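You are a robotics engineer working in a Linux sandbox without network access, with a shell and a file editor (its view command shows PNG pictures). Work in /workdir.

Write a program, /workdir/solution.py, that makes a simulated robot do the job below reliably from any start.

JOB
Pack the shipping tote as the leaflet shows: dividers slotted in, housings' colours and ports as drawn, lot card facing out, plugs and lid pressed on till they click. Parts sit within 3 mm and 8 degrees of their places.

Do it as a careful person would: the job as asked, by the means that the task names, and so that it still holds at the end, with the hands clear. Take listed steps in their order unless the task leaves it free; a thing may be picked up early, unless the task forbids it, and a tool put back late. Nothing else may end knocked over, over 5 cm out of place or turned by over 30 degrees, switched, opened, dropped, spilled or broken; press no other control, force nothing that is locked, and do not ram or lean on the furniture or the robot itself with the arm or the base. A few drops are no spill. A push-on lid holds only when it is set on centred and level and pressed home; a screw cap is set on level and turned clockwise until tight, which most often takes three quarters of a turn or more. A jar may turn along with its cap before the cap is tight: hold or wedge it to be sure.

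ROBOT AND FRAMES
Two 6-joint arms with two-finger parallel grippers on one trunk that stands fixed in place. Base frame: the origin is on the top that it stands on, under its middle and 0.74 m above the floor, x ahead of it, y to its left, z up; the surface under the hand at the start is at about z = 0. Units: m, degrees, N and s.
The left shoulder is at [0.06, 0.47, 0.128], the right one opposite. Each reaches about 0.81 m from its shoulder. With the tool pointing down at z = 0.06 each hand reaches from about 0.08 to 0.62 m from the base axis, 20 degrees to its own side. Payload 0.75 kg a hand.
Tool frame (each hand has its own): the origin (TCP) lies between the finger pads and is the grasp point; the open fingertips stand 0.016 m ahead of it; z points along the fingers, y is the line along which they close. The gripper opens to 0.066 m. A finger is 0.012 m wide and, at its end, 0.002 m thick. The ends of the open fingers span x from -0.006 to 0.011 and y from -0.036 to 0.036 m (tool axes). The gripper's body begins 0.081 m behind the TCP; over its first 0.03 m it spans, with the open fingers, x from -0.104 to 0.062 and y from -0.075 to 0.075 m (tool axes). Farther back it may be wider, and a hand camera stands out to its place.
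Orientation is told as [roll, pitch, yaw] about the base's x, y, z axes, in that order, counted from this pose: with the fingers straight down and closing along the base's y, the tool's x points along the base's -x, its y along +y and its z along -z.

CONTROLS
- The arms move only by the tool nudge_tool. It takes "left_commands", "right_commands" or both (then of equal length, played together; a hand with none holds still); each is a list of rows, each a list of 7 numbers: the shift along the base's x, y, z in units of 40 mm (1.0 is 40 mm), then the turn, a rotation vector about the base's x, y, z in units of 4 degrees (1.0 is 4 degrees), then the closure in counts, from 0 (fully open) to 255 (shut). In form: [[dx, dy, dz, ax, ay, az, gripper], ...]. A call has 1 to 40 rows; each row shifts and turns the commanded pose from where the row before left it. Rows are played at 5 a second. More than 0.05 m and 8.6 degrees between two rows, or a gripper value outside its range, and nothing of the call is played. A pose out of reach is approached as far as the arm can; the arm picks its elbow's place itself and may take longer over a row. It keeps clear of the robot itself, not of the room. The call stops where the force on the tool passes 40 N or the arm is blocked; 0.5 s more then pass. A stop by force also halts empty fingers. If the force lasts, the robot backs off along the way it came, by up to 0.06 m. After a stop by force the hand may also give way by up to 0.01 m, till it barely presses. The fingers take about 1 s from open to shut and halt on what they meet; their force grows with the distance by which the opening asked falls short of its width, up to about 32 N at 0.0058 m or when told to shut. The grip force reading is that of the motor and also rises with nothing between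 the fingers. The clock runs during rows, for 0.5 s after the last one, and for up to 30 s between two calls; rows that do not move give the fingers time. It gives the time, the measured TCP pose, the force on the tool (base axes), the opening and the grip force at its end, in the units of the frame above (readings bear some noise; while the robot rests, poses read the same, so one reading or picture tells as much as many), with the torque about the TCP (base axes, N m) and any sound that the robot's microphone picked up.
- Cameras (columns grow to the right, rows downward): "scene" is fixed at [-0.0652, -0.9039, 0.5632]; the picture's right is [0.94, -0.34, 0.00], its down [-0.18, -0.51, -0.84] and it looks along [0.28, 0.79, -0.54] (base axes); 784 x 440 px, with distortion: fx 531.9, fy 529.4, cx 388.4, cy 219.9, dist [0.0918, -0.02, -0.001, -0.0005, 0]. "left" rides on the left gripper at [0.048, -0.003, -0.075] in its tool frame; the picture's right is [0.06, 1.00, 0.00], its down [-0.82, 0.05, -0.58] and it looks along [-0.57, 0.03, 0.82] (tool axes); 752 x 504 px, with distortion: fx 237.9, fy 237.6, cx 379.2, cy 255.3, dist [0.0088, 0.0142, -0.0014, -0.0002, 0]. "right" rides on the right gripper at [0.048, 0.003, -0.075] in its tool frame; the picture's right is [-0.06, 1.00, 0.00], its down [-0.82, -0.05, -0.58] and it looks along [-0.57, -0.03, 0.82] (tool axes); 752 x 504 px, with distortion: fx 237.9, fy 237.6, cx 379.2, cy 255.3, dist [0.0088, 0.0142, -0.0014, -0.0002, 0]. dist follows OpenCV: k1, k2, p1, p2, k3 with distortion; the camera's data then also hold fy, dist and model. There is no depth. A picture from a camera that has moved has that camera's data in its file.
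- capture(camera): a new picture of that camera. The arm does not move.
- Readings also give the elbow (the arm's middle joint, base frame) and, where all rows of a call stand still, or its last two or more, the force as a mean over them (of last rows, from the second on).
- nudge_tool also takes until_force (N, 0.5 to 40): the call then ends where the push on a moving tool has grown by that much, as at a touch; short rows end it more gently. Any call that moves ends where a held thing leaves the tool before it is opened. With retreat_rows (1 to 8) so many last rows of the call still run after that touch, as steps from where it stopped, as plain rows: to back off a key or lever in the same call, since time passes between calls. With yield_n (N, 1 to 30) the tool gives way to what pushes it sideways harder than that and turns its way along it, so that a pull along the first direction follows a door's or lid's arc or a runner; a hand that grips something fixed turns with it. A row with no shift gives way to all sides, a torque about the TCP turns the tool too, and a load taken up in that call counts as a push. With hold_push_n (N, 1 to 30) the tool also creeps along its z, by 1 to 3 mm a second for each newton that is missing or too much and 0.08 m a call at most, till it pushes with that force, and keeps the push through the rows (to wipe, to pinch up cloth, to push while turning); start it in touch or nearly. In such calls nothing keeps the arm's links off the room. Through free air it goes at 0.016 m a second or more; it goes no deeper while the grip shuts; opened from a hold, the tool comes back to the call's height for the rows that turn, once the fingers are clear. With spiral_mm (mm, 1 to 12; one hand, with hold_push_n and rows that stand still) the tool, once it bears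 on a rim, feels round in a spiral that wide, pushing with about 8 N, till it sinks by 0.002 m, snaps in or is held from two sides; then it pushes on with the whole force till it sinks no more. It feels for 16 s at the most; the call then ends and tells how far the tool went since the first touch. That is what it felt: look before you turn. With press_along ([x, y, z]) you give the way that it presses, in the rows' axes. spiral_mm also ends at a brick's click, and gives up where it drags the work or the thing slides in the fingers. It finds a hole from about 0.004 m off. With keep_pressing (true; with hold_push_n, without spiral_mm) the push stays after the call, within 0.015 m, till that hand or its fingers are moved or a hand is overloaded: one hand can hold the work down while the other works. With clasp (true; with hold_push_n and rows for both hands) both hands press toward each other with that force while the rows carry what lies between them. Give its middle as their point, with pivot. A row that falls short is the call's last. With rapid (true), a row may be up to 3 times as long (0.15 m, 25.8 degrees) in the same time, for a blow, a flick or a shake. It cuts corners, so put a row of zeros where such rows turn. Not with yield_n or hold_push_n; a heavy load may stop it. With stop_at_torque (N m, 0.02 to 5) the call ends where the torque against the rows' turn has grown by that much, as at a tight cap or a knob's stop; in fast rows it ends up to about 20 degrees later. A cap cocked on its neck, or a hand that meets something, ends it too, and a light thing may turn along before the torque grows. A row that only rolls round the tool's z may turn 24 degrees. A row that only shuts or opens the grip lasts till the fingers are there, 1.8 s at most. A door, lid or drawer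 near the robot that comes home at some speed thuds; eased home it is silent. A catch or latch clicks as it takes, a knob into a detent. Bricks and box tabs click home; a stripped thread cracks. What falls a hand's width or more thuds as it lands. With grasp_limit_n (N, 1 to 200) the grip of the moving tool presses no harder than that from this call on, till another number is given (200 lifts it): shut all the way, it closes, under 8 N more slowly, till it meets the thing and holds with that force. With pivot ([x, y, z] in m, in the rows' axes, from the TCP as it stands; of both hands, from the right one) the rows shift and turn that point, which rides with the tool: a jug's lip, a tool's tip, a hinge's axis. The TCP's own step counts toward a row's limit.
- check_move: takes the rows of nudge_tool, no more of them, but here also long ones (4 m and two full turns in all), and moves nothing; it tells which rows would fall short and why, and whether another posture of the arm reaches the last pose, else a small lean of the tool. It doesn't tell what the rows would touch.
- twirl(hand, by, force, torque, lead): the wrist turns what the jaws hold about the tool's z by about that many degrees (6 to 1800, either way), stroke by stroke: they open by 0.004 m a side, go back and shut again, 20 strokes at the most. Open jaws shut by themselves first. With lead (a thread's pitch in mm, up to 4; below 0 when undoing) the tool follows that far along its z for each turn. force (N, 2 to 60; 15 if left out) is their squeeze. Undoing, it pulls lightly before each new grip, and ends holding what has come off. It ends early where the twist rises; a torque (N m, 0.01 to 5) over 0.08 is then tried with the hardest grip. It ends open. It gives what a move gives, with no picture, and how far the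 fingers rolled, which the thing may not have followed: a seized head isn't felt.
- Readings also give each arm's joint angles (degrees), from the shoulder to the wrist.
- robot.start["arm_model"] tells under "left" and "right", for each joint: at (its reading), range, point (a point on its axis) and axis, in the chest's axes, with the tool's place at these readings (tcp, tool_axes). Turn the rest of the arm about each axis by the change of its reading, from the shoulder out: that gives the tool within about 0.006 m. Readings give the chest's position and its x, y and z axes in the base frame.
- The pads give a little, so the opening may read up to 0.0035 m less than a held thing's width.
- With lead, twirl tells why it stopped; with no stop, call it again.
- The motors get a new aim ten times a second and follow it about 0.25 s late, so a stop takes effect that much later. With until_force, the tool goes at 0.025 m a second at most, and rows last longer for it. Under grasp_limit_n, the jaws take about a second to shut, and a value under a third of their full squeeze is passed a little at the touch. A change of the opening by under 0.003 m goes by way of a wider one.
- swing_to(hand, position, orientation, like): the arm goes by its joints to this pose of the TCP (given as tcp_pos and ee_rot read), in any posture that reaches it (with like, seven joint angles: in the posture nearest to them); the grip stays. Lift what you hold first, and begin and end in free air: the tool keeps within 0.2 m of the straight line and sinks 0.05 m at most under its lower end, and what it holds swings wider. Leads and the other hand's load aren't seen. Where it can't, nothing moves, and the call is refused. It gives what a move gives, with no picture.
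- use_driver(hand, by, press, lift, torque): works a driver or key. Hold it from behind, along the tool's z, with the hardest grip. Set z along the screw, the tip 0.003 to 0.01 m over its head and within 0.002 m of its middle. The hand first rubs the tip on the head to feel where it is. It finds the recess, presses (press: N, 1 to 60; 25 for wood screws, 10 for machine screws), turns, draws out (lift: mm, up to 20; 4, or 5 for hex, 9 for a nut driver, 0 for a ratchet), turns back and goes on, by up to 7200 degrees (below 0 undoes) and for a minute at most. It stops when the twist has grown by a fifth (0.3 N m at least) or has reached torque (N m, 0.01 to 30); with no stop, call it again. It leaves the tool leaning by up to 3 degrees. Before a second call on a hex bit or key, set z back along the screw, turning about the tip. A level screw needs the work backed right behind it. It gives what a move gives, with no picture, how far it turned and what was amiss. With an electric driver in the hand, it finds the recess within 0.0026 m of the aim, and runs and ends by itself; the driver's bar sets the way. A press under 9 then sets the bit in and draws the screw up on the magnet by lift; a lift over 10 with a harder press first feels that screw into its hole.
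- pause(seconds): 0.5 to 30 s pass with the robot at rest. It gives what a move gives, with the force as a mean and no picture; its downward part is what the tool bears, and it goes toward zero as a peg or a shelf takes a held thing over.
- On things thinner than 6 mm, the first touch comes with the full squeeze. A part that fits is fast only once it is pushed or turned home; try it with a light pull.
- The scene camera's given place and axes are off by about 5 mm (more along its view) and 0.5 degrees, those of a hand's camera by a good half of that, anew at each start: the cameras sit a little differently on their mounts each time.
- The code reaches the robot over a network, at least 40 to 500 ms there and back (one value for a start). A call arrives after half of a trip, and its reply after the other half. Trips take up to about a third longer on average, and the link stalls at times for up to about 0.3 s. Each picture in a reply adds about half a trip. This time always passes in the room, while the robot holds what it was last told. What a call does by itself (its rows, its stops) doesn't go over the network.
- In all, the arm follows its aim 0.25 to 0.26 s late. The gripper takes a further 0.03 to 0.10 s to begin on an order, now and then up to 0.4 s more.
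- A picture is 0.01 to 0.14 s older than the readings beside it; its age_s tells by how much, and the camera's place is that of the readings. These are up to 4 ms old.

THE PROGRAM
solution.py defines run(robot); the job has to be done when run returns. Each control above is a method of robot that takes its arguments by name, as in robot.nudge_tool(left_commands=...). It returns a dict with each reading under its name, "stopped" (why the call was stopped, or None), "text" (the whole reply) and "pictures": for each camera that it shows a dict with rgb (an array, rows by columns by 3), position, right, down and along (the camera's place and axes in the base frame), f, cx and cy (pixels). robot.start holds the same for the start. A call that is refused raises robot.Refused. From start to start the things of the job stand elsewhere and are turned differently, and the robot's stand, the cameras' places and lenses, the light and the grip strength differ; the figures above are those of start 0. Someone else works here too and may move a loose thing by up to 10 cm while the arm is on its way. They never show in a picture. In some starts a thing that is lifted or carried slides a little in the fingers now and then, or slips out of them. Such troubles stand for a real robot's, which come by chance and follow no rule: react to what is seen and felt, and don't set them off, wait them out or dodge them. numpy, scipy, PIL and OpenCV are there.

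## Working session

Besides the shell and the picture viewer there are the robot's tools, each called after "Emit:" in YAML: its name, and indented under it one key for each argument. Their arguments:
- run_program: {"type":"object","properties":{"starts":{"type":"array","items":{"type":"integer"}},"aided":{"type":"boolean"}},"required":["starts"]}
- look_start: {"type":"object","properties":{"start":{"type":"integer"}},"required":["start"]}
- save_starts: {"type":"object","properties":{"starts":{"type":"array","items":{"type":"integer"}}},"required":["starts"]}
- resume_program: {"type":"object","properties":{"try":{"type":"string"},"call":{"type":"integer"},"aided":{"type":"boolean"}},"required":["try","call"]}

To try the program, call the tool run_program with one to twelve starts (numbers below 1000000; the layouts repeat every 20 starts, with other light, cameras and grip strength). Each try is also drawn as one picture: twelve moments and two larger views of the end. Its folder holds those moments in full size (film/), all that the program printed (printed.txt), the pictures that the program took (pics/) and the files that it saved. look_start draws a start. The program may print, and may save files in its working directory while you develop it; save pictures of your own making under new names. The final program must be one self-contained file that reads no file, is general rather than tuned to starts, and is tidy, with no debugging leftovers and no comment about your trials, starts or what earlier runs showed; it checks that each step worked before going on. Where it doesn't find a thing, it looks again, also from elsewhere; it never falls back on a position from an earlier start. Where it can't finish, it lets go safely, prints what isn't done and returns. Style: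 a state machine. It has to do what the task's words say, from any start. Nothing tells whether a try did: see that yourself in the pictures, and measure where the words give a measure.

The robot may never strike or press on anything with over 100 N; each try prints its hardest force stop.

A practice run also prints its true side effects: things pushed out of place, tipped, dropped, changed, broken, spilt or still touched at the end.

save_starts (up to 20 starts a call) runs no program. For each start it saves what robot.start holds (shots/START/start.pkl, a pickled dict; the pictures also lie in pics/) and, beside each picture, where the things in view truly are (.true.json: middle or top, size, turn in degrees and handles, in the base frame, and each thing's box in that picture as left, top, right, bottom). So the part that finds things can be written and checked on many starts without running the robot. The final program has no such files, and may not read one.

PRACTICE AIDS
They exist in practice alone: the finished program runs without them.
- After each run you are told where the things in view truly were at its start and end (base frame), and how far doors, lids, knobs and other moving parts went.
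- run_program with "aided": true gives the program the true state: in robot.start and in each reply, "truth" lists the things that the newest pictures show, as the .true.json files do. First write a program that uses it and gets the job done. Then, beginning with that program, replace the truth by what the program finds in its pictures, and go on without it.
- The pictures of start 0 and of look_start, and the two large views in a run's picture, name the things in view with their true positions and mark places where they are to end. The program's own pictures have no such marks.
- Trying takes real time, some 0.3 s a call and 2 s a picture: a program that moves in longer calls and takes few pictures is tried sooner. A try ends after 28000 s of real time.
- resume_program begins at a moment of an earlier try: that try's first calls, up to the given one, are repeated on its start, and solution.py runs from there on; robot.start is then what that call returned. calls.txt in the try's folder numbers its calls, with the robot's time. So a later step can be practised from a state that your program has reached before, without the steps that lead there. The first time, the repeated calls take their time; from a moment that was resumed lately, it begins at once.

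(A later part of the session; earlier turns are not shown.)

```bash
cd /workdir && grep -n "remember lot\|CHOOSE.* lot" runs/024_start35/log.txt runs/023_start20/log.txt runs/024_start36/log.txt runs/024_start31/log.txt| cut -d: -f1,3- | sed 's/runs.//;s/.log.txt//' | uniq | cut -c1-100
```

```text
024_start35: 52    remember lot (255,362,25 y94) unsure
024_start35: 54    remember lot (255,362,25 y94) unsure
024_start35: 56    remember lot (255,362,25 y94) unsure
024_start35:180    remember lot (255,362,25 y94) unsure
024_start35:220    remember lot (255,362,25 y94) unsure
024_start35:492    remember lot (255,362,25 y94) unsure
024_start35:492    remember lot (251,362,25 y91) unsure
024_start35:494    remember lot (255,362,25 y94) unsure
024_start35:496    remember lot (255,362,25 y94) unsure
024_start35:498    remember lot (255,362,25 y94) unsure
024_start35:500    remember lot (255,362,25 y94) unsure
024_start35:502    remember lot (255,362,25 y94) unsure
024_start35:504    remember lot (255,362,25 y94) unsure
024_start35:506    remember lot (255,362,25 y94) unsure
024_start35:508    remember lot (255,362,25 y94) unsure
024_start35:510    remember lot (255,362,25 y94) unsure
024_start35:512    remember lot (255,362,25 y94) unsure
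024_start35:514    remember lot (255,362,25 y94) unsure
024_start35:516    remember lot (255,362,25 y94) unsure
024_start35:518    remember lot (255,362,25 y94) unsure
024_start35:520    remember lot (255,362,25 y94) unsure
024_start35:522    remember lot (255,362,25 y94) unsure
024_start35:524    remember lot (255,362,25 y94) unsure
024_start35:526    remember lot (255,362,25 y94) unsure
024_start35:528    remember lot (255,362,25 y94) unsure
024_start35:530    remember lot (255,362,25 y94) unsure
024_start35:532    remember lot (255,362,25 y94) unsure
024_start35:534    remember lot (255,362,25 y94) unsure
024_start35:536    remember lot (255,362,25 y94) unsure
024_start35:538    remember lot (255,362,25 y94) unsure
024_start35:541    remember lot (255,362,25 y94) unsure
024_start35:544    remember lot (255,362,25 y94) unsure
024_start35:546    remember lot (255,362,25 y94) unsure
024_start35:548    remember lot (255,362,25 y94) unsure
024_start35:551    remember lot (255,362,25 y94) 
024_start35:551 CHOOSE t=831 lot (255,362,25 y94) [  0.  -80.2] left cost 0.6 lean 0  
023_start20:223    remember lot (137,331,25 y94) unsure
023_start20:225    remember lot (137,331,25 y94) 
023_start20:478 CHOOSE t=789 lot (137,331,25 y94) [  0.  -80.2] left cost 2.0 lean 15  
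024_start36:500    remember lot (185,423,25 y92) unsure
024_start36:502    remember lot (185,423,25 y92) unsure
024_start36:504    remember lot (185,423,25 y92) unsure
024_start36:506    remember lot (185,423,25 y92) unsure
024_start36:508    remember lot (185,423,25 y92) unsure
024_start36:510    remember lot (185,423,25 y92) unsure
024_start36:512    remember lot (185,423,25 y92) unsure
024_start36:514    remember lot (185,423,25 y92) unsure
024_start36:516    remember lot (185,423,25 y92) unsure
024_start36:519    remember lot (185,423,25 y92) unsure
024_start36:519    remember lot (185,423,26 y92) unsure
024_start36:521    remember lot (185,423,25 y92) unsure
024_start36:523    remember lot (185,423,25 y92) unsure
024_start36:525    remember lot (185,423,25 y92) unsure
024_start36:527    remember lot (185,423,25 y92) unsure
024_start36:529    remember lot (185,423,25 y92) unsure
024_start36:531    remember lot (185,423,25 y92) unsure
024_start36:534    remember lot (185,423,25 y92) unsure
024_start36:536    remember lot (185,423,25 y92) unsure
024_start36:538    remember lot (185,423,25 y92) unsure
024_start36:540    remember lot (185,423,25 y92) unsure
024_start36:542    remember lot (185,423,25 y92) unsure
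024_start36:544    remember lot (185,423,25 y92) unsure
024_start36:546    remember lot (185,423,25 y92) unsure
024_start36:548    remember lot (185,423,25 y92) unsure
024_start36:550    remember lot (185,423,25 y92) unsure
024_start36:552    remember lot (185,423,25 y92) unsure
024_start36:554    remember lot (187,423,26 y-87) 
024_start36:554 CHOOSE t=880 lot (187,423,26 y-87) [  0.  -80.2] left cost 10.5 lean 30  
024_start31: 52    remember lot (219,293,24 y108) unsure
024_start31: 54    remember lot (219,293,24 y108) unsure
024_start31: 56    remember lot (219,293,24 y108) unsure
024_start31:216    remember lot (219,293,24 y108) unsure
024_start31:236    remember lot (219,293,24 y108) unsure
024_start31:238    remember lot (219,293,24 y-71) 
024_start31:238    remember lot (221,298,23 y-67) 
024_start31:529 CHOOSE t=833 lot (221,298,23 y-67) [  0.  -80.2] left cost 0.4 lean 0  
```

```bash
cd /workdir && cat > dev/k7.py <<'E'
"zooms on the card at these calls"
import sys;sys.path.insert(0,'/workdir/dev')
from rp import *
ims=[];lab=[]
for a in sys.argv[1:]:
    run,ns=a.split(':');L=recs(run)
    for n in map(int,ns.split(',')):
        mm,k,r=L[n];T={t['name']:np.array(t['centre']) for l in L[:n+1] for t in l[2].get('truth',[])}
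        p=r['pictures'][k['camera']];d=np.array(p['position'])-T['lot card']
        x=np.array([p['right'],p['down'],p['along']])@-d;px=x[:2]/x[2]*p['f']+(p['cx'],p['cy'])
        ims.append(cv2.resize(cv2.getRectSubPix(pic(run,n),(150,150),tuple(px.tolist())),(300,300),interpolation=cv2.INTER_CUBIC));lab.append('%s:%d %s %s'%(run[9:],n,k['camera'][0],(d*100).astype(int)))
mont(ims,5,'v/m.png',1,lab)
E
rm -f v/m.png; python3 dev/k7.py 024_start35:492,494,496,498,500,541,544,551 023_start20:225 024_start36:554; ./lg 024_start35 558 584 120 | grep -v " at "
```

```text
561 tote right 0.82 199 [-0.2 0.7 0.2 0.1 0.1 -0.1]
561 held right 0.96 25 [ 0.9 -0.5 0.4 -0.2 -0.3 0.1] 
562 tote left FAIL 0.68 79
562 tote left FAIL 0.67 78
562 tote left FAIL 0.67 78
562 tote left 0.68 79 [-0.1 0.8 -0.1 0.1 0. -0. ]
562 held left 0.83 19 [ 0. 0.1 0. -0.2 0. -0.1] 
564 tote right 0.83 200 [ 0.6 -0. -0.2 -0. -0. -0.1]
564 held right 0.86 6 [-0.1 0. -0.5 -0. 0.5 -0. ] FAIL
565 tote left 0.81 104 [ 0.1 0.3 0.6 -0. -0. -0. ]
565 held left 0.89 24 [-0. 0. 0. -0. 0. -0.1] 
571 SEAT True {'feel': False}
575 tote left 0.84 265 [-0.9 0.2 0. -0.1 -0. 0.2]
575 packed 1.00 20 [ 0.5 0.4 0.3 -0.7 0.5 -0.3] 
575 CHECK True 1
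578 tote left 0.97 233 [ 0.3 -0.2 -0.4 -0. 0. -0.1]
578 packed 0.93 154 [ 0.2 -0.4 -0. -0.3 -1. -0.2] 
578 packed 0.84 78 [-0.3 0.6 -0.2 -0.2 1.3 0.5] 
578 packed 0.90 102 [-0.2 0.4 0.3 0.4 0.2 -0.1] 
578 packed 1.00 21 [ 0. -0.2 0.6 1.6 -0.3 -0.3] 
578 packed 0.90 45 [-0.3 -0.4 0.9 1.4 0.1 0.2] 
578 packed 0.92 45 [-0.4 -0.1 0.1 1.4 -0. 0.1] 
578 packed 0.89 34 [-0.4 0.3 0.1 -0.4 -0.1 0.1] 
578 packed 1.00 42 [ 0.5 0.5 1.4 -0.2 0.9 0.2] 
578 packed 1.00 33 [ 0. 0.4 1.1 -0.2 -0.1 -0.1] 
578 packed 0.96 48 [-0.6 0.3 0.7 0.3 -0.1 0. ] 
578 packed 0.83 34 [ 0. -0. 0.4 1.5 -1.1 0.1] 
578 packed 0.80 33 [-0.6 -0.4 0.8 1.5 0.4 0. ] 
578 packed 0.95 38 [ 0.7 -0.1 0.3 -1. 0.4 -0.1] 
578 packed 0.64 9 [-0.2 0. 0.1 -0.1 0.5 0. ] FAIL
578 notsits plug [-89. 33.]
578 packed 0.95 41 [-0.6 0.7 0.4 0.4 1. -0. ] 
578 packed 0.45 5 [ 0.2 0.4 -0.1 -0.6 0.2 -0.1] FAIL
578 notsits lot card [ 0. -80.2]
580 tote left 0.93 168 [ 0.4 -0.2 0. -0. -0. -0. ]
580 packed 0.87 40 [0.2 0.3 0.4 1.9 0.5 0.1] 
580 packed 0.00 0 [0. 0. 0. 0. 0. 0.] FAIL
580 notsits lot card [ 0. -80.2]
582 tote left 0.92 325 [-0.2 0.3 0.2 0. 0. 0.1]
582 packed 0.98 53 [ 0.6 0.5 0.6 -0.4 0.3 -0.1] 
582 CHECK True 16
582 CHOOSE t=883 lid(575,384,9 y154) [0. 0.] left cost 0.3 lean 0 
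584 measure left 1.00 114 [ 0.5 -0. -2.3 -0. 0.3 -0.1] 
```

View /workdir/v/m.png

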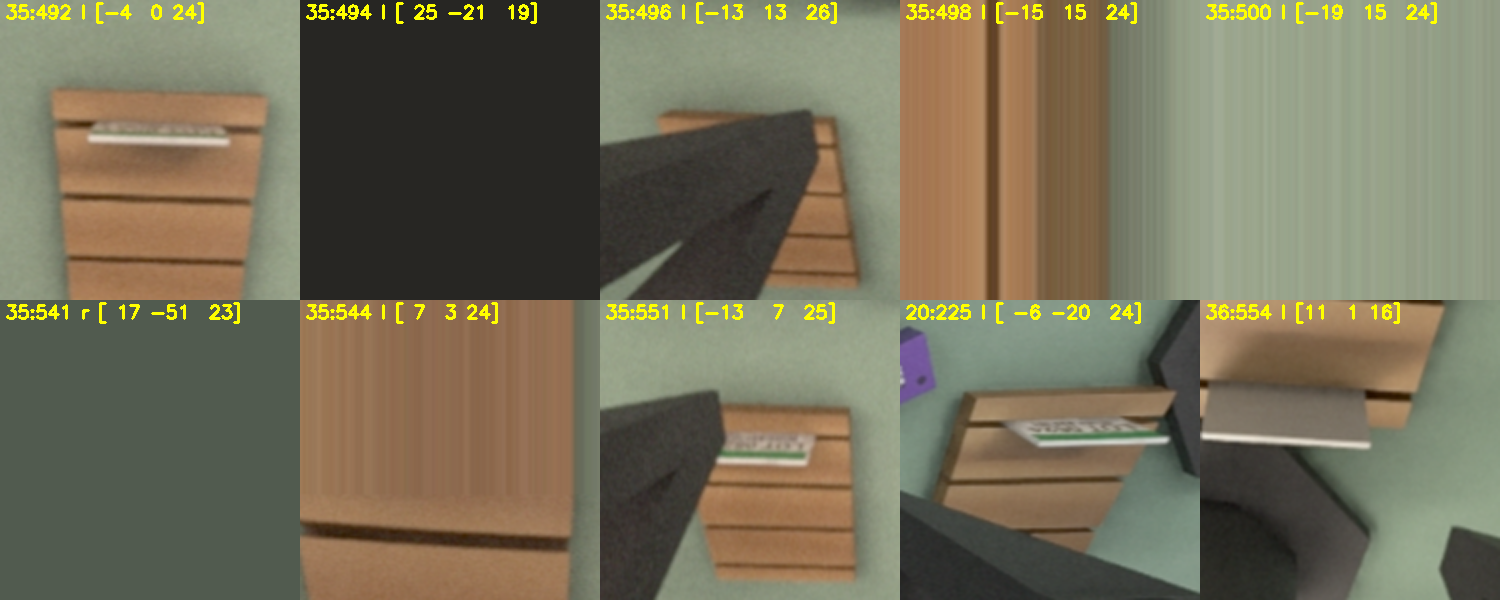

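```bash
cd /workdir && cat > /tmp/e.py <<'E'
import sys;sys.path.insert(0,'/workdir')
from ed import *
sub('70','''            elif thing.unsure and thing.upright:
                self.remember(faced([view], thing))
''','')
sub('20','patch((-24, 24), (-1, -1), (24, 40))','patch((-24, 24), (-1, -1), (27, 39))')
sub('85','''                thing = faced([view], Thing(thing.shape, fit.pose if fit.good() else thing.pose))
                self.scene.remember(thing)
''','''                if fit.good(0.7):
                    thing = faced([view], Thing(thing.shape, fit.pose))
                    self.scene.remember(thing)
''','''        for angles in ({"distance": 0.26 + shape.body.half[0] / 2},
                       {"elevations": (55, 65, 45), "distance": 0.24},
                       {"elevations": (65, 75, 55), "turn": 40 * DEG, "distance": 0.28}):
            self._visit(shape, lambda spot: self.look_at(spot, **angles))
            for thing in [thing for thing in self.scene.loose if thing.shape is shape]:
                if not self.known(shape):
                    self.read_mark(thing)
            if not any(thing.shape is shape for thing in self.scene.loose):
                self._visit(shape, lambda spot: self.examine(shape, spot, 0.06))
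                self._visit(shape, lambda spot: self.look_at(spot, **angles), self.SPOTS)
''','''        def look(spot):
            self.look_at(spot, **angles)
            for thing in [thing for thing in self.scene.loose if thing.shape is shape]:
                if not self.known(shape):
                    self.read_mark(thing)

        for angles in ({"distance": 0.26 + shape.body.half[0] / 2},
                       {"elevations": (55, 65, 45), "distance": 0.24},
                       {"elevations": (65, 75, 55), "turn": 40 * DEG, "distance": 0.28}):
            self._visit(shape, look)
            if not any(thing.shape is shape for thing in self.scene.loose):
                self._visit(shape, lambda spot: self.examine(shape, spot, 0.06))
                self._visit(shape, look, self.SPOTS)
''')
sub('88','''            viewers.insert(0, self.scene.other(arm))
''','''            viewers.insert(0, self.scene.other(arm))
            if place.shape is CARD:
                self.read_card(arm)
''','''    def sight(self, arm, viewers, place):
''','''    def read_card(self, arm):
        """Shows the other hand a held card, if need be both sides, to learn where its print is."""
        viewer, straight = self.scene.other(arm), arm.q

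        def read():
            view = self.scene.look(viewer)
            if not self.measure_held(arm, viewer, view):
                return False
            card = faced([view], arm.held.within(arm.tool))
            arm.held.pose = inverse(arm.tool) @ card.pose
            return (contrast(view, card) or 0) > PLAIN

        if not read() and self.planner.go(
                arm, np.r_[straight[:5], self.planner.freer_roll(arm, 170 * DEG)]):
            if not (read() and self.planner.go(arm, straight)):
                raise Trouble("the lot card's print cannot be made out")

    def sight(self, arm, viewers, place):
''','(0.08 if part.shape.twins == 1 else -0.08)','(FAINT if part.shape.twins == 1 else -FAINT)')
sub('60','''0.015, 0.005, 0.006
''','''0.015, 0.005, 0.006

# A mark is not there below the first of these contrasts, and surely there above the second.
FAINT, PLAIN = 0.08, 0.13
''','''    best.unsure = plainest < 0.13 and (not best.upright if best.shape.twins > 1 else plainest > 0.08)
''','''    unclear = not best.upright if best.shape.twins > 1 else plainest > FAINT
    best.unsure = unclear and plainest < PLAIN
''')
E
python3 /tmp/e.py; python3 build.py dev/wrap.py dev/x4.py; cat dev/drop.py dev/c1.py; ./lg 024_start32 590 640 130; ./lg 024_start37 574 598 130
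```

```text
import random as _rnd
DROP=dict(left=0)
def _arm_drop(s,r,part,leg):
    R=G.setdefault('rng',_rnd.Random(int(G['r'].start['pictures']['left']['rgb'].sum())))
    p=G['p']
    if r and p.place not in G.setdefault('dropped',set()) and any(k in part.shape.name for k in WHICH):
        G['dropped'].add(p.place)
        if R.random()<PROB: G['drop']=(leg.arm,R.uniform(*SPAN))
hook(Handler,'pick',_arm_drop)
_pl=Arm._play
def _play2(s,aims,**k):
    d=G.get('drop')
    if d and d[0] is s and s.held and len(aims)>3:
        G['drop']=None;n=max(int(len(aims)*d[1]),1);h=s.held
        _pl(s,aims[:n]);s.held=None;s.asked_opening=min(h.width+0.006,WIDEST)
        _pl(s,(list(aims)+[aims[-1]]*3)[n:n+3]);s.held=h;log('NOTE drop %.1f'%d[1]);s.asked_opening=0
        return _pl(s,[s.aim]*2)
    return _pl(s,aims,**k)
Arm._play=_play2
WHICH=('divider','card');PROB=1;SPAN=(0.1,0.75);Packer.PATIENCE=6
STEPS=STEPS[:2]+STEPS[5:6]
591 grip 17.3
593 at [-0.1 0.9 70.4 0.8 0. -0.2] F [-0.5 2.5 -0.8] w17.3 
595 tote right FAIL 0.62 116
595 tote right FAIL 0.61 114
595 tote right FAIL 0.62 116
595 tote right 0.62 116 [-0.1 0.1 0. 0. 0. -0. ]
595 held right 0.67 114 [ 1.5 0.1 -0.1 0.2 -0. -0.1] 
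596 held left 0.99 79 [-0.2 -0.1 -0.2 0. 0.3 0. ] 
597 at [ 1.3 2.1 19.7 0.5 -0.9 -0.1] F [ 0.2 -0.3 0. ] w17.3 
598 tote right FAIL 0.52 74
598 tote right FAIL 0.53 73
598 tote right FAIL 0.53 73
598 tote right FAIL 0.52 74
598 held right 0.87 109 [-0.4 0.2 -0.2 0.2 -0.3 -0. ] 
599 held left 0.99 80 [-0.1 -0.1 0.3 -0.1 0.2 0.1] 
600 at [-0.1 -0.7 52.7 -0.1 0.1 0.3] F [ 1.4 -0.3 -3.6] w17.3 
601 tote right FAIL 0.57 91
601 tote right FAIL 0.56 94
601 tote right FAIL 0.57 95
601 tote right FAIL 0.57 91
601 held right 0.76 130 [ 0.4 -0.1 -0.2 -0. -0.1 -0. ] 
602 held left 1.00 80 [-0.1 0.1 0.2 -0. 0.1 0.1] 
602 PRINT insert: the tote is not where it was
605 tote right 0.83 314 [-0.2 -0.4 -0.9 -0. -0.1 0. ]
605 NOTE carry INSERT l 0.2
607 at [-0.6 3. 56.5 -0.5 1.4 -0.4] F [-0.9 3.3 -0.8] w17.3 
609 tote right FAIL 0.72 149
609 tote right FAIL 0.71 148
609 tote right FAIL 0.71 148
609 tote right 0.72 149 [ 0.3 0.3 -0.1 0.1 0. 0. ]
609 held right 0.64 39 [-2.1 0.1 0.6 0. -0.4 0. ] 
610 held left 0.99 79 [-0.4 -0. 0.1 -0.2 0.1 0.3] 
611 at [-0.1 -0.2 14.3 0.2 -0.1 0.5] F [ 0.3 0. -0.3] w17.3 
612 tote right FAIL 0.47 61
612 tote right FAIL 0.45 59
612 tote right FAIL 0.46 60
612 tote right FAIL 0.47 61
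612 held right 0.63 33 [-2.2 0. 0.5 -0.5 0.4 0.3] 
613 held left 0.99 79 [ 0.2 -0.5 0.3 0. -0.4 -0.2] 
614 at [-0.2 -1.2 52.1 -0.1 0.4 0.1] F [ 0.4 -0.5 -3.1] w17.3 
615 tote right FAIL 0.71 146
615 tote right FAIL 0.70 145
615 tote right FAIL 0.70 145
615 tote right 0.71 146 [ 1.2 -0.6 -0.6 -0. -0.1 0.1]
615 held right 0.71 54 [ 0.3 0.4 0.1 -0.3 0.1 -0.6] 
616 held left 1.00 80 [-0. -0.4 -0.1 -0.2 -0.1 0.2] 
617 at [-0.4 1.7 18.2 0.3 -0.6 -0.1] F [ 0.3 -0.6 0.6] w17.3 
618 tote right FAIL 0.56 65
618 tote right FAIL 0.57 65
618 tote right FAIL 0.57 66
618 tote right FAIL 0.56 65
618 held right 0.62 33 [-3.5 0.1 0.3 -0.3 0.4 0.3] 
619 held left 0.99 79 [ 0.3 -0.6 0.5 0.4 -0.5 0. ] 
620 at [-0. 1.1 11.8 -0.2 0. -0. ] F [ 0.7 0.9 -0.6] w17.3 
621 at [ 0.2 -0.1 11.4 -0.2 0. -0. ] F [ 0.3 0.2 -0.3] w17.3 
622 at [-0.3 -1.4 6.1 -0.7 0.8 -0. ] F [-0.9 3.9 0.2] w17.3 
623 at [-0.4 -1.3 5.3 -0.7 0.9 -0. ] F [-0.6 4.2 5.1] w17.3 
624 at [-0.4 -1.2 3.4 -0.8 1.1 0.1] F [ 0. 2.4 29.4] w17.3 push
625 at [-0.4 -0.8 4. -0.8 1.1 -0. ] F [0.3 2.3 0.2] w17.3 push
626 at [-0.3 -1.2 2.7 -0.9 1.1 -0. ] F [ 0.1 -1.4 34. ] w17.3 push
627 at [-0.6 -1.2 3.5 -0.9 1.2 -0. ] F [ 0.1 1.4 -0.9] w17.3 push
627 SEAT False {'feel': False}
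628 at [ 0.6 -0.7 51.4 -0.2 0.3 -0.1] F [ 0.8 -0.4 -3.4] w17.3 
629 tote right FAIL 0.67 136
629 tote right FAIL 0.67 135
629 tote right FAIL 0.67 136
629 tote right 0.67 136 [ 2.2 -0.7 -0.1 -0. -0. -0. ]
629 held right 0.70 54 [-2.5 0.4 1.1 0.6 1.5 -0.5] 
630 held left 1.00 78 [-0.3 -0.2 0.9 -0.3 -0.5 0.5] 
631 at [ 1.2 0.4 17.5 0. -0.5 0. ] F [-0.3 0.1 0.3] w17.3 
632 tote right FAIL 0.47 55
632 tote right FAIL 0.46 54
632 tote right FAIL 0.47 55
632 tote right FAIL 0.47 55
632 held right 0.58 31 [-3.3 0.1 0. -0.1 0.7 0.2] 
633 held left 1.00 78 [ 0.9 -0.8 0.8 0.5 -0.6 0.2] 
634 at [ 0.2 0. 11. -0.2 0.3 0.3] F [-0.1 0.8 -1.2] w17.3 
635 at [-1.4 1.2 4.7 -0.4 1.2 0.4] F [-0.6 1.8 -0.4] w17.3 
636 at [-1.4 1.3 4.5 -0.4 1.2 0.3] F [ 0.6 0.3 -0.1] w17.3 
637 TEXT ['heard: snap']
637 at [-2. 1. 0.6 -0.5 1.6 0.2] F [ 0.6 -4.3 27.9] w17.3 push
638 at [-2.1 1.2 0.6 -0.5 1.6 0.2] F [ 0.3 -2.1 -3.9] w17.3 push
638 SEAT True {'feel': True}
574 at [ 1. 3.6 8.4 0.2 0.7 -0.3] F [ 0.1 -0.1 0.3] w17.2 
575 tote right 0.93 168 [ 0.2 -0.2 -0.2 0. -0. -0. ]
575 held right 0.95 115 [ 0.3 0.1 -0.2 -0.8 0.2 0.3] 
576 held left 0.99 82 [-0. 0.4 0.2 0.2 -0.1 -0.2] 
577 at [ 0.7 1.6 8.1 -0.1 -0. 0.3] F [ 1.9 -2.7 -1.5] w17.2 
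578 at [ 0.7 -0.4 9.5 -0.2 -0.2 0.1] F [ 1.4 -2.8 -1.9] w17.2 
579 at [ 0.4 -2. 5.9 -0.5 0.3 -0.2] F [-1. 1.7 0.3] w17.2 
580 at [ 0.6 -2.3 5.7 -0.6 0.2 -0.3] F [0.1 0. 1.8] w17.2 
581 at [ 0.9 -3. 5.4 -1. 0.2 -0.7] F [0.2 0. 5.4] w17.2 
582 at [ 1.7 -2.9 3.3 -1. 0.2 -0.5] F [ 0.1 -0.8 28.1] w17.2 push
583 at [ 1.5 -2.7 4. -0.9 0.3 -0.3] F [-1.4 1.7 6.9] w17.2 push
584 at [ 1.4 -2.7 3. -1. 0.4 -0.3] F [ 0.3 0.4 39.8] w17.2 push
585 at [ 1.6 -2.5 3.4 -1. 0.5 -0.2] F [-1.5 2.3 8. ] w17.2 push
585 SEAT False {'feel': False}
586 at [-0.9 -0.1 48.8 -0.5 1.1 0.6] F [-0.2 -1. -2.6] w17.2 
587 tote right 0.92 203 [ 2.4 -0.2 -0.2 0. -0.1 -0.1]
587 held right 0.98 170 [ 1.2 -0.1 -0.1 -0.9 -0.3 -0.4] 
588 held left 1.00 82 [-0.1 -0.2 0.5 0. 0.2 -0. ] 
589 at [ 0.6 0.5 17.1 0. -0.7 -0.1] F [ 0. -0.2 -0.4] w17.2 
590 tote right 0.93 170 [ 0.2 0.1 -0.1 0. -0. -0. ]
590 held right 0.98 134 [-0.5 -0. -0.2 -0.3 -0.3 -0.2] 
591 held left 1.00 83 [-0.1 0.1 0.3 0.1 0.2 0.1] 
592 at [ 0.3 -1.2 11.4 -0.2 -0.5 -0.3] F [ 0.3 -0.6 -0.4] w17.2 
593 at [-0.5 0.5 11.3 0.4 -0.3 -0.2] F [ 0.4 -0.6 0.4] w17.2 
594 at [-0.5 -0.5 8.9 0.1 -0.1 -0.1] F [-0.9 1.6 -1.1] w17.2 
595 at [ 0.4 -0.9 9.4 -0. -0.4 0. ] F [ 0.6 -1.3 -2.7] w17.2 
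596 at [ 0.3 0.1 10. 0.3 -0.4 -0.1] F [ 0.7 -1. -1.9] w17.2 
597 at [ 1.2 0.4 5.8 0.1 -0.2 0.1] F [-0.7 1.8 -1.5] w17.2 
598 at [ 0.7 0.6 4. -0. -0.1 0.1] F [-1.4 1.8 -0.3] w17.2 
```

```bash
cd /workdir && cat dev/k4.py; cat > dev/k8.py <<'E'
"tote and held part as estimated, at these calls"
import sys;sys.path.insert(0,'/workdir/dev')
from rp import *
ims=[];lab=[]
for a in sys.argv[1:]:
    run,ns=a.split(':');ns=list(map(int,ns.split(',')))
    m=loadrun(run);m.KEEP=lambda k:False;f=m.Handler.measure_held
    def g(h,arm,viewer,v):
        r=f(h,arm,viewer,v)
        if v.n in ns:
            t=m.Thing(m.TOTE,h.scene.tote);t.screens=h.scene.screens(viewer);w=arm.held.within(arm.tool);w.screens=h.scene.tote_solids()+h.scene.screens(viewer,False)
            ims.append(zoom(m,v,[t,w],520,40));lab.append('%s:%d'%(run[9:],v.n))
        return r
    m.Handler.measure_held=g;replay(m,run,max(ns))
mont(ims,3,'v/m.png',1,lab)
E
rm -f v/m.png; python3 dev/k8.py 024_start32:595,598,612 024_start36:612,620,623
```

```text
"saves the arguments of the tote and lid fits at some calls"
import sys;sys.path.insert(0,'/workdir/dev')
from rp import *
run=sys.argv[1];ns=list(map(int,sys.argv[2:]))
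m=loadrun(run);m.KEEP=lambda k:False;old=m.View.fit;done=set();ims=[]
def g(v,edges,guess,cov,screens=(),*a,**k):
    r=old(v,edges,guess,cov,screens,*a,**k)
    for sh in (m.TOTE,m.LID):
        if v.n in ns and edges is sh.edges and (v.n,sh) not in done:
            done.add((v.n,sh));t=m.Thing(sh,r.pose);t.screens=screens;cv2.imwrite('v/k_%s_%d_%s.png'%(run[-2:],v.n,sh.name),zoom(m,v,[t],500,6))
    return r
m.View.fit=g;replay(m,run,max(ns))
```

View /workdir/v/m.png

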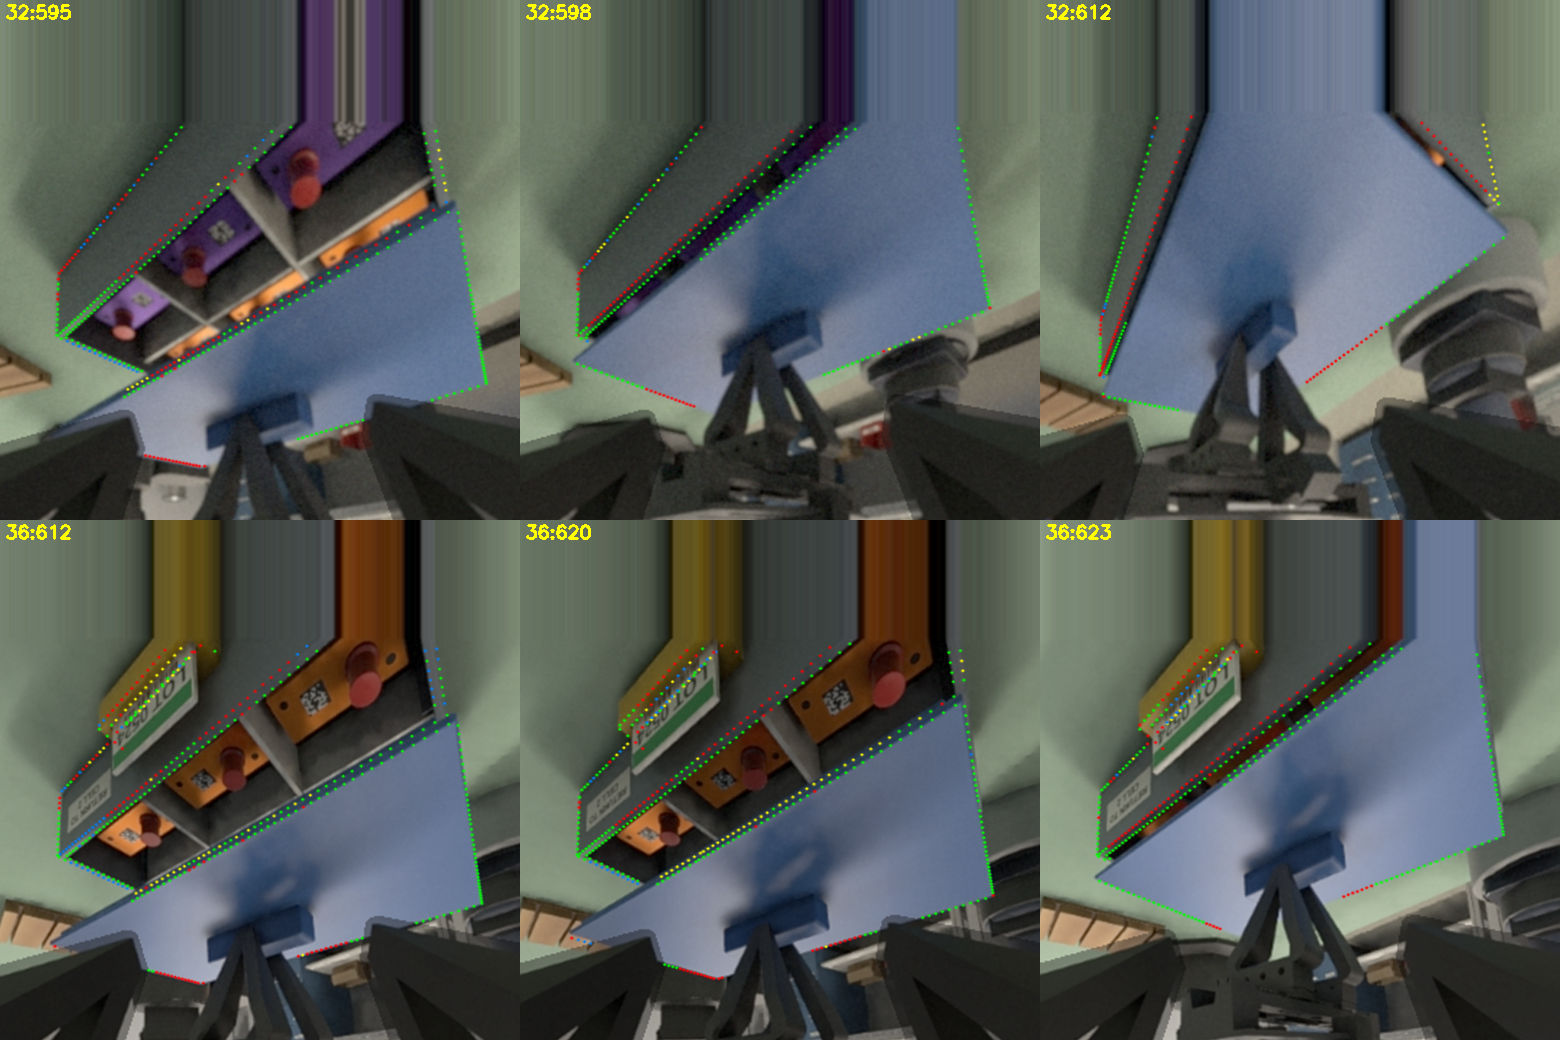

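```bash
cd /workdir && cat > /tmp/e.py <<'E'
import sys;sys.path.insert(0,'/workdir')
from ed import *
cut('88','''    def observe(self, arm, target):''','''    def read_card(self, arm):''','''    def observe(self, arm, target):
        """Brings the other hand to where it sees a held part from the side; tells if it could."""
        height, slants = 0.075, ((35, 0.25), (35, 0.3), (25, 0.35))
        if arm.held.shape is LID:
            height, slants = 0.005, ((41, 0.32), (35, 0.36), (28, 0.4))
        viewer, subject = self.scene.other(arm), np.r_[target[:2, 3], height]
        azimuths = bearing(viewer, subject) + np.array([0, 20, -20, 40, -40, 60, -60]) * DEG
        poses = [viewpoint(subject, azimuth, elevation * DEG, distance)
                 for (elevation, distance), azimuth in product(slants, azimuths)
                 if abs(np.sin(azimuth - heading(target))) > 0.5]
        return self.planner.view_from(viewer, poses, alone=False, room=0.03)

''')
E
python3 /tmp/e.py; cat >> dev/x4.py <<'E'
hook(Handler,'observe',lambda s,r,*a:r or log('NOTE unobserved'))
hook(Handler,'read_card',lambda s,r,*a:log('NOTE read'))
E
python3 build.py dev/wrap.py dev/x4.py; grep -n "def read_card" -B4 solution.py | head; python3 - <<'E'
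s=open('/workdir/judge').read()
s=s.replace("last.setdefault(s,{})[t['name'],p]=(np.linalg.norm(d),t['tilt'],n)","last.setdefault(s,{})[t['name'],p]=(np.linalg.norm(d),max(t['tilt'],0 if 'plug' in t['name'] else abs((t['yaw']-to['yaw']+90)%(360 if t['name'][:3] in('lot','val') else 180)-90)),n)")
open('/workdir/judge','w').write(s)
E
./judge 024_start35 024_start30 024_start31
```

```text
2232-                 for (elevation, distance), azimuth in product(slants, azimuths)
2233-                 if abs(np.sin(azimuth - heading(target))) > 0.5]
2234-        return self.planner.view_from(viewer, poses, alone=False, room=0.03)
2235-
2236:    def read_card(self, arm):
start35 long 0.6/0 shor 0.7/90 valv 1.4/0 port(5!) 1.3/1 lot 0.9/180 tote(0!) 0.0/0 | tote moves
start30 long 0.4/0 shor 0.8/90 valv 1.9/0 port 2.4/3 lot 1.5/0 tote(0!) 0.0/0 | tote moves
start31 long 0.6/0 shor 0.3/90 valv 1.2/0 port(5!) 1.4/0 lot 1.2/0 tote(0!) 0.0/0 | tote moves
```

```bash
cd /workdir && sed -i "s/abs((t\['yaw'\]-to\['yaw'\]+90)/abs((t['yaw']-to['yaw']+90+90*('short' in t['name']))/" judge && ./judge 024_start35
```

```text
start35 long 0.6/0 shor 0.7/0 valv 1.4/0 port(5!) 1.3/1 lot 0.9/180 tote(0!) 0.0/0 | tote moves
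```

Emit:
run_program:
  starts: [35,20,32,36,41,42,43,44]
  aided: true

```text
start 35: the program ran to its end; ended at 911 s after 591 calls; force stops 0; side effects: none; picture: runs/025_start35/film.png
truly, at the start (base frame, m): shipping tote middle [0.288, 0.071, 0.025], turned -107.0 degrees; long divider middle [0.353, 0.367, 0.021], turned -88.0 degrees; short divider middle [0.319, 0.365, 0.021], turned -88.0 degrees; short divider middle [0.285, 0.364, 0.021], turned -88.0 degrees; lot card middle [0.251, 0.363, 0.025], turned -88.0 degrees; valve housing middle [0.461, -0.164, 0.011], turned 99.0 degrees; valve housing middle [0.515, -0.466, 0.011], turned 5.0 degrees; valve housing middle [0.458, 0.168, 0.011], turned 122.0 degrees; valve housing middle [0.61, -0.345, 0.011], turned 23.0 degrees; valve housing middle [0.324, -0.164, 0.011], turned -69.0 degrees; valve housing middle [0.21, -0.361, 0.011], turned -159.0 degrees; port plug middle [0.121, -0.277, 0.011], turned 79.0 degrees; port plug middle [0.48, -0.352, 0.011], turned 168.0 degrees; port plug middle [0.202, -0.102, 0.011], turned -3.0 degrees; port plug middle [0.42, -0.264, 0.011], turned -115.0 degrees; port plug middle [0.43, -0.491, 0.011], turned -170.0 degrees
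truly, at the end (base frame, m): shipping tote middle [0.287, 0.07, 0.025], turned -107.0 degrees; lot card middle [0.219, 0.09, 0.028], turned -107.0 degrees; tote lid middle [0.296, 0.068, 0.057], turned -107.0 degrees; divider holder middle [0.298, 0.365, 0.008], turned -88.0 degrees; plug holder middle [0.358, -0.38, 0.007], turned -90.0 degrees; cloth tray middle [0.318, -0.783, 0.011], turned -90.0 degrees; pink lens cloth middle [0.196, -0.783, 0.01], its own corners [[0.107, -0.642, 0.005], [0.141, -0.921, 0.005], [0.232, -0.924, 0.005], [0.286, -0.645, 0.005]], 53% lying open; green pane cloth middle [0.425, -0.782, 0.012], its own corners [[0.358, -0.649, 0.005], [0.339, -0.911, 0.005], [0.509, -0.911, 0.005], [0.5, -0.655, 0.005]], 43% lying open
The tote is packed.

start 20: the program ran to its end; ended at 959 s after 565 calls; force stops 0; side effects: none; picture: runs/025_start20/film.png
truly, at the start (base frame, m): shipping tote middle [0.234, 0.033, 0.025], turned -97.0 degrees; long divider middle [0.235, 0.339, 0.021], turned -86.0 degrees; short divider middle [0.201, 0.336, 0.021], turned -86.0 degrees; short divider middle [0.167, 0.334, 0.021], turned -86.0 degrees; lot card middle [0.133, 0.331, 0.025], turned -86.0 degrees; valve housing middle [0.399, 0.081, 0.011], turned 151.0 degrees; valve housing middle [0.183, -0.396, 0.011], turned -156.0 degrees; valve housing middle [0.362, -0.169, 0.011], turned -44.0 degrees; valve housing middle [0.217, -0.501, 0.011], turned 100.0 degrees; valve housing middle [0.386, -0.016, 0.011], turned -40.0 degrees; valve housing middle [0.241, -0.197, 0.011], turned -161.0 degrees; port plug middle [0.09, -0.103, 0.011], turned -152.0 degrees; port plug middle [0.297, -0.277, 0.011], turned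 -121.0 degrees; port plug middle [0.401, -0.343, 0.011], turned 80.0 degrees; port plug middle [0.42, -0.124, 0.011], turned 31.0 degrees; port plug middle [0.419, -0.451, 0.011], turned 146.0 degrees
truly, at the end (base frame, m): shipping tote middle [0.234, 0.035, 0.025], turned -97.0 degrees; lot card middle [0.163, 0.043, 0.028], turned -97.0 degrees; tote lid middle [0.242, 0.034, 0.057], turned 83.0 degrees; plug holder middle [0.308, -0.38, 0.007], turned -90.0 degrees; divider holder middle [0.183, 0.335, 0.008], turned -85.0 degrees; cloth tray middle [0.268, -0.783, 0.011], turned -90.0 degrees; green pane cloth middle [0.375, -0.782, 0.012], its own corners [[0.308, -0.649, 0.005], [0.289, -0.911, 0.005], [0.459, -0.911, 0.005], [0.45, -0.655, 0.005]], 43% lying open; pink lens cloth middle [0.146, -0.783, 0.01], its own corners [[0.057, -0.642, 0.005], [0.09, -0.921, 0.005], [0.181, -0.924, 0.005], [0.236, -0.645, 0.005]], 53% lying open; red hose plug middle [0.305, 0.83, 0.008], turned -90.0 degrees
The tote is packed.

start 32: the program ran to its end; ended at 868 s after 582 calls; force stops 0; side effects: none; picture: runs/025_start32/film.png
truly, at the start (base frame, m): shipping tote middle [0.151, 0.034, 0.025], turned -98.0 degrees; long divider middle [0.333, 0.272, 0.021], turned -120.0 degrees; short divider middle [0.304, 0.289, 0.021], turned -120.0 degrees; short divider middle [0.274, 0.306, 0.021], turned -120.0 degrees; lot card middle [0.245, 0.323, 0.025], turned -120.0 degrees; valve housing middle [0.196, -0.315, 0.011], turned -45.0 degrees; valve housing middle [0.614, -0.333, 0.011], turned 130.0 degrees; valve housing middle [0.467, -0.102, 0.011], turned -10.0 degrees; valve housing middle [0.47, 0.056, 0.011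], turned -40.0 degrees; valve housing middle [0.316, -0.115, 0.011], turned -7.0 degrees; valve housing middle [0.302, -0.196, 0.011], turned 148.0 degrees; port plug middle [0.439, -0.183, 0.011], turned -71.0 degrees; port plug middle [0.361, -0.256, 0.011], turned -91.0 degrees; port plug middle [0.505, -0.323, 0.011], turned -131.0 degrees; port plug middle [0.18, -0.14, 0.011], turned 156.0 degrees; port plug middle [0.21, -0.241, 0.011], turned -159.0 degrees
truly, at the end (base frame, m): shipping tote middle [0.15, 0.038, 0.025], turned -94.0 degrees; lot card middle [0.079, 0.043, 0.028], turned -95.0 degrees; tote lid middle [0.158, 0.038, 0.057], turned 86.0 degrees; plug holder middle [0.358, -0.38, 0.007], turned -90.0 degrees; divider holder middle [0.285, 0.3, 0.008], turned -120.0 degrees; red hose plug middle [0.355, 0.784, 0.008], turned -90.0 degrees; cloth tray middle [0.318, -0.783, 0.011], turned -90.0 degrees; pink lens cloth middle [0.196, -0.783, 0.01], its own corners [[0.107, -0.642, 0.005], [0.141, -0.921, 0.005], [0.232, -0.924, 0.005], [0.286, -0.645, 0.005]], 53% lying open; green pane cloth middle [0.425, -0.782, 0.012], its own corners [[0.358, -0.649, 0.005], [0.339, -0.911, 0.005], [0.509, -0.911, 0.005], [0.5, -0.655, 0.005]], 43% lying open; red hose middle [0.243, 0.807, 0.004]; red hose plug middle [0.355, 0.83, 0.008], turned -90.0 degrees
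The tote is packed.

start 36: the program ran to its end; ended at 1059 s after 631 calls; force stops 0; side effects: none; picture: runs/025_start36/film.png
truly, at the start (base frame, m): shipping tote middle [0.216, 0.084, 0.025], turned 78.0 degrees; long divider middle [0.291, 0.43, 0.021], turned -87.0 degrees; short divider middle [0.257, 0.428, 0.021], turned -87.0 degrees; short divider middle [0.223, 0.426, 0.021], turned -87.0 degrees; lot card middle [0.189, 0.425, 0.025], turned -87.0 degrees; valve housing middle [0.128, -0.127, 0.011], turned -177.0 degrees; valve housing middle [0.354, -0.053, 0.011], turned -104.0 degrees; valve housing middle [0.458, 0.057, 0.011], turned 126.0 degrees; valve housing middle [0.433, -0.241, 0.011], turned -32.0 degrees; valve housing middle [0.186, -0.244, 0.011], turned -159.0 degrees; valve housing middle [0.224, -0.133, 0.011], turned 71.0 degrees; port plug middle [0.474, -0.097, 0.011], turned 46.0 degrees; port plug middle [0.279, -0.371, 0.011], turned 35.0 degrees; port plug middle [0.488, -0.319, 0.011], turned -29.0 degrees; port plug middle [0.62, -0.221, 0.011], turned -26.0 degrees; port plug middle [0.171, -0.172, 0.011], turned 119.0 degrees
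truly, at the end (base frame, m): shipping tote middle [0.215, 0.086, 0.025], turned 78.0 degrees; lot card middle [0.285, 0.071, 0.028], turned 78.0 degrees; tote lid middle [0.206, 0.087, 0.057], turned 78.0 degrees; divider holder middle [0.235, 0.427, 0.008], turned -87.0 degrees; plug holder middle [0.358, -0.33, 0.007], turned -90.0 degrees; cloth tray middle [0.318, -0.733, 0.011], turned -90.0 degrees; pink lens cloth middle [0.196, -0.733, 0.01], its own corners [[0.107, -0.592, 0.005], [0.14, -0.871, 0.005], [0.231, -0.874, 0.005], [0.286, -0.595, 0.005]], 53% lying open; green pane cloth middle [0.425, -0.732, 0.012], its own corners [[0.358, -0.599, 0.005], [0.339, -0.861, 0.005], [0.509, -0.861, 0.005], [0.5, -0.605, 0.005]], 43% lying open
The lot card is not in its place.
The tote is packed.

start 41: the program ran to its end; ended at 1085 s after 646 calls; force stops 0; side effects: none; picture: runs/025_start41/film.png
truly, at the start (base frame, m): shipping tote middle [0.285, 0.075, 0.025], turned 120.0 degrees; long divider middle [0.239, 0.353, 0.021], turned -58.0 degrees; short divider middle [0.21, 0.335, 0.021], turned -58.0 degrees; short divider middle [0.181, 0.318, 0.021], turned -58.0 degrees; lot card middle [0.152, 0.3, 0.025], turned -58.0 degrees; valve housing middle [0.147, -0.336, 0.011], turned -109.0 degrees; valve housing middle [0.258, -0.46, 0.011], turned -168.0 degrees; valve housing middle [0.332, -0.288, 0.011], turned -168.0 degrees; valve housing middle [0.54, -0.326, 0.011], turned 138.0 degrees; valve housing middle [0.08, -0.143, 0.011], turned 71.0 degrees; valve housing middle [0.1, -0.055, 0.011], turned 137.0 degrees; port plug middle [0.31, -0.181, 0.011], turned 31.0 degrees; port plug middle [0.243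, -0.103, 0.011], turned 13.0 degrees; port plug middle [0.417, -0.152, 0.011], turned 85.0 degrees; port plug middle [0.294, -0.131, 0.011], turned -138.0 degrees; port plug middle [0.142, -0.252, 0.011], turned 169.0 degrees
truly, at the end (base frame, m): shipping tote middle [0.285, 0.074, 0.025], turned 120.0 degrees; lot card middle [0.349, 0.11, 0.028], turned 120.0 degrees; tote lid middle [0.278, 0.07, 0.057], turned -60.0 degrees; plug holder middle [0.308, -0.38, 0.007], turned -90.0 degrees; divider holder middle [0.193, 0.325, 0.008], turned -58.0 degrees; red hose plug middle [0.305, 0.784, 0.008], turned -90.0 degrees; cloth tray middle [0.268, -0.783, 0.011], turned -90.0 degrees; green pane cloth middle [0.375, -0.782, 0.012], its own corners [[0.308, -0.649, 0.005], [0.289, -0.911, 0.005], [0.459, -0.911, 0.005], [0.45, -0.655, 0.005]], 43% lying open; pink lens cloth middle [0.146, -0.783, 0.01], its own corners [[0.057, -0.642, 0.005], [0.091, -0.921, 0.005], [0.182, -0.924, 0.005], [0.236, -0.645, 0.005]], 53% lying open; red hose middle [0.193, 0.807, 0.004]; red hose plug middle [0.305, 0.83, 0.008], turned -90.0 degrees
The tote is packed.

start 42: the program ran to its end; ended at 1210 s after 776 calls; force stops 0; side effects: none; picture: runs/025_start42/film.png
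truly, at the start (base frame, m): shipping tote middle [0.341, 0.057, 0.025], turned -84.0 degrees; long divider middle [0.366, 0.378, 0.021], turned -84.0 degrees; short divider middle [0.332, 0.374, 0.021], turned -84.0 degrees; short divider middle [0.298, 0.37, 0.021], turned -84.0 degrees; lot card middle [0.264, 0.366, 0.025], turned -84.0 degrees; valve housing middle [0.366, -0.139, 0.011], turned 147.0 degrees; valve housing middle [0.494, -0.281, 0.011], turned -122.0 degrees; valve housing middle [0.475, -0.018, 0.011], turned 53.0 degrees; valve housing middle [0.383, -0.502, 0.011], turned -82.0 degrees; valve housing middle [0.253, -0.245, 0.011], turned -49.0 degrees; valve housing middle [0.417, -0.284, 0.011], turned -175.0 degrees; port plug middle [0.353, -0.259, 0.011], turned 77.0 degrees; port plug middle [0.199, -0.059, 0.011], turned -173.0 degrees; port plug middle [0.544, -0.358, 0.011], turned 132.0 degrees; port plug middle [0.315, -0.204, 0.011], turned -28.0 degrees; port plug middle [0.295, -0.136, 0.011], turned -32.0 degrees
truly, at the end (base frame, m): shipping tote middle [0.353, 0.056, 0.025], turned -83.0 degrees; lot card middle [0.282, 0.047, 0.028], turned -83.0 degrees; tote lid middle [0.362, 0.057, 0.057], turned -83.0 degrees; plug holder middle [0.358, -0.38, 0.007], turned -90.0 degrees; cloth tray middle [0.318, -0.783, 0.011], turned -90.0 degrees; pink lens cloth middle [0.196, -0.783, 0.01], its own corners [[0.107, -0.642, 0.005], [0.14, -0.921, 0.005], [0.231, -0.924, 0.005], [0.286, -0.645, 0.005]], 53% lying open; green pane cloth middle [0.425, -0.782, 0.012], its own corners [[0.358, -0.649, 0.005], [0.339, -0.911, 0.005], [0.509, -0.911, 0.005], [0.5, -0.655, 0.005]], 43% lying open; divider holder middle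 [0.23, -0.033, 0.018], turned 178.0 degrees
The tote is packed.

start 43: the program ran to its end; ended at 1036 s after 606 calls; force stops 0; side effects: none; picture: runs/025_start43/film.png
truly, at the start (base frame, m): shipping tote middle [0.31, 0.083, 0.025], turned -89.0 degrees; long divider middle [0.28, 0.337, 0.021], turned -115.0 degrees; short divider middle [0.249, 0.352, 0.021], turned -115.0 degrees; short divider middle [0.218, 0.366, 0.021], turned -115.0 degrees; lot card middle [0.188, 0.381, 0.025], turned -115.0 degrees; valve housing middle [0.113, -0.035, 0.011], turned 127.0 degrees; valve housing middle [0.496, -0.469, 0.011], turned 58.0 degrees; valve housing middle [0.346, -0.153, 0.011], turned 9.0 degrees; valve housing middle [0.155, -0.343, 0.011], turned 141.0 degrees; valve housing middle [0.454, 0.01, 0.011], turned -103.0 degrees; valve housing middle [0.154, -0.138, 0.011], turned 91.0 degrees; port plug middle [0.297, -0.241, 0.011], turned 78.0 degrees; port plug middle [0.486, -0.178, 0.011], turned 64.0 degrees; port plug middle [0.378, -0.212, 0.011], turned 129.0 degrees; port plug middle [0.326, -0.077, 0.011], turned -138.0 degrees; port plug middle [0.381, -0.299, 0.011], turned -93.0 degrees
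truly, at the end (base frame, m): shipping tote middle [0.311, 0.077, 0.025], turned -88.0 degrees; lot card middle [0.238, 0.074, 0.028], turned -88.0 degrees; tote lid middle [0.319, 0.077, 0.057], turned -88.0 degrees; plug holder middle [0.358, -0.38, 0.007], turned -90.0 degrees; divider holder middle [0.23, 0.361, 0.008], turned -116.0 degrees; cloth tray middle [0.318, -0.783, 0.011], turned -90.0 degrees; red hose plug middle [0.355, 0.784, 0.008], turned -90.0 degrees; pink lens cloth middle [0.196, -0.783, 0.01], its own corners [[0.107, -0.642, 0.005], [0.14, -0.921, 0.005], [0.231, -0.924, 0.005], [0.286, -0.645, 0.005]], 53% lying open; green pane cloth middle [0.425, -0.782, 0.012], its own corners [[0.358, -0.649, 0.005], [0.339, -0.911, 0.005], [0.509, -0.911, 0.005], [0.5, -0.655, 0.005]], 43% lying open; red hose middle [0.244, 0.807, 0.004]; red hose plug middle [0.355, 0.83, 0.008], turned -90.0 degrees
The tote is packed.

start 44: the program ran to its end; ended at 916 s after 600 calls; force stops 0; side effects: none; picture: runs/025_start44/film.png
truly, at the start (base frame, m): shipping tote middle [0.316, 0.008, 0.025], turned 77.0 degrees; long divider middle [0.31, 0.307, 0.021], turned -104.0 degrees; short divider middle [0.277, 0.316, 0.021], turned -104.0 degrees; short divider middle [0.244, 0.324, 0.021], turned -104.0 degrees; lot card middle [0.211, 0.333, 0.025], turned -104.0 degrees; valve housing middle [0.284, -0.229, 0.011], turned -70.0 degrees; valve housing middle [0.029, -0.319, 0.011], turned 176.0 degrees; valve housing middle [0.346, -0.214, 0.011], turned 104.0 degrees; valve housing middle [0.329, -0.331, 0.011], turned -10.0 degrees; valve housing middle [0.1, -0.163, 0.011], turned -155.0 degrees; valve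 housing middle [0.54, -0.484, 0.011], turned -105.0 degrees; port plug middle [0.179, -0.219, 0.011], turned 175.0 degrees; port plug middle [0.162, -0.07, 0.011], turned -32.0 degrees; port plug middle [0.396, -0.321, 0.011], turned 37.0 degrees; port plug middle [0.465, -0.461, 0.011], turned -122.0 degrees; port plug middle [0.104, -0.027, 0.011], turned 20.0 degrees
truly, at the end (base frame, m): shipping tote middle [0.316, 0.004, 0.025], turned 77.0 degrees; lot card middle [0.386, -0.013, 0.028], turned 77.0 degrees; tote lid middle [0.308, 0.006, 0.057], turned -103.0 degrees; plug holder middle [0.308, -0.43, 0.007], turned -90.0 degrees; divider holder middle [0.259, 0.321, 0.008], turned -104.0 degrees; cloth tray middle [0.268, -0.833, 0.011], turned -90.0 degrees
The tote is packed.
```

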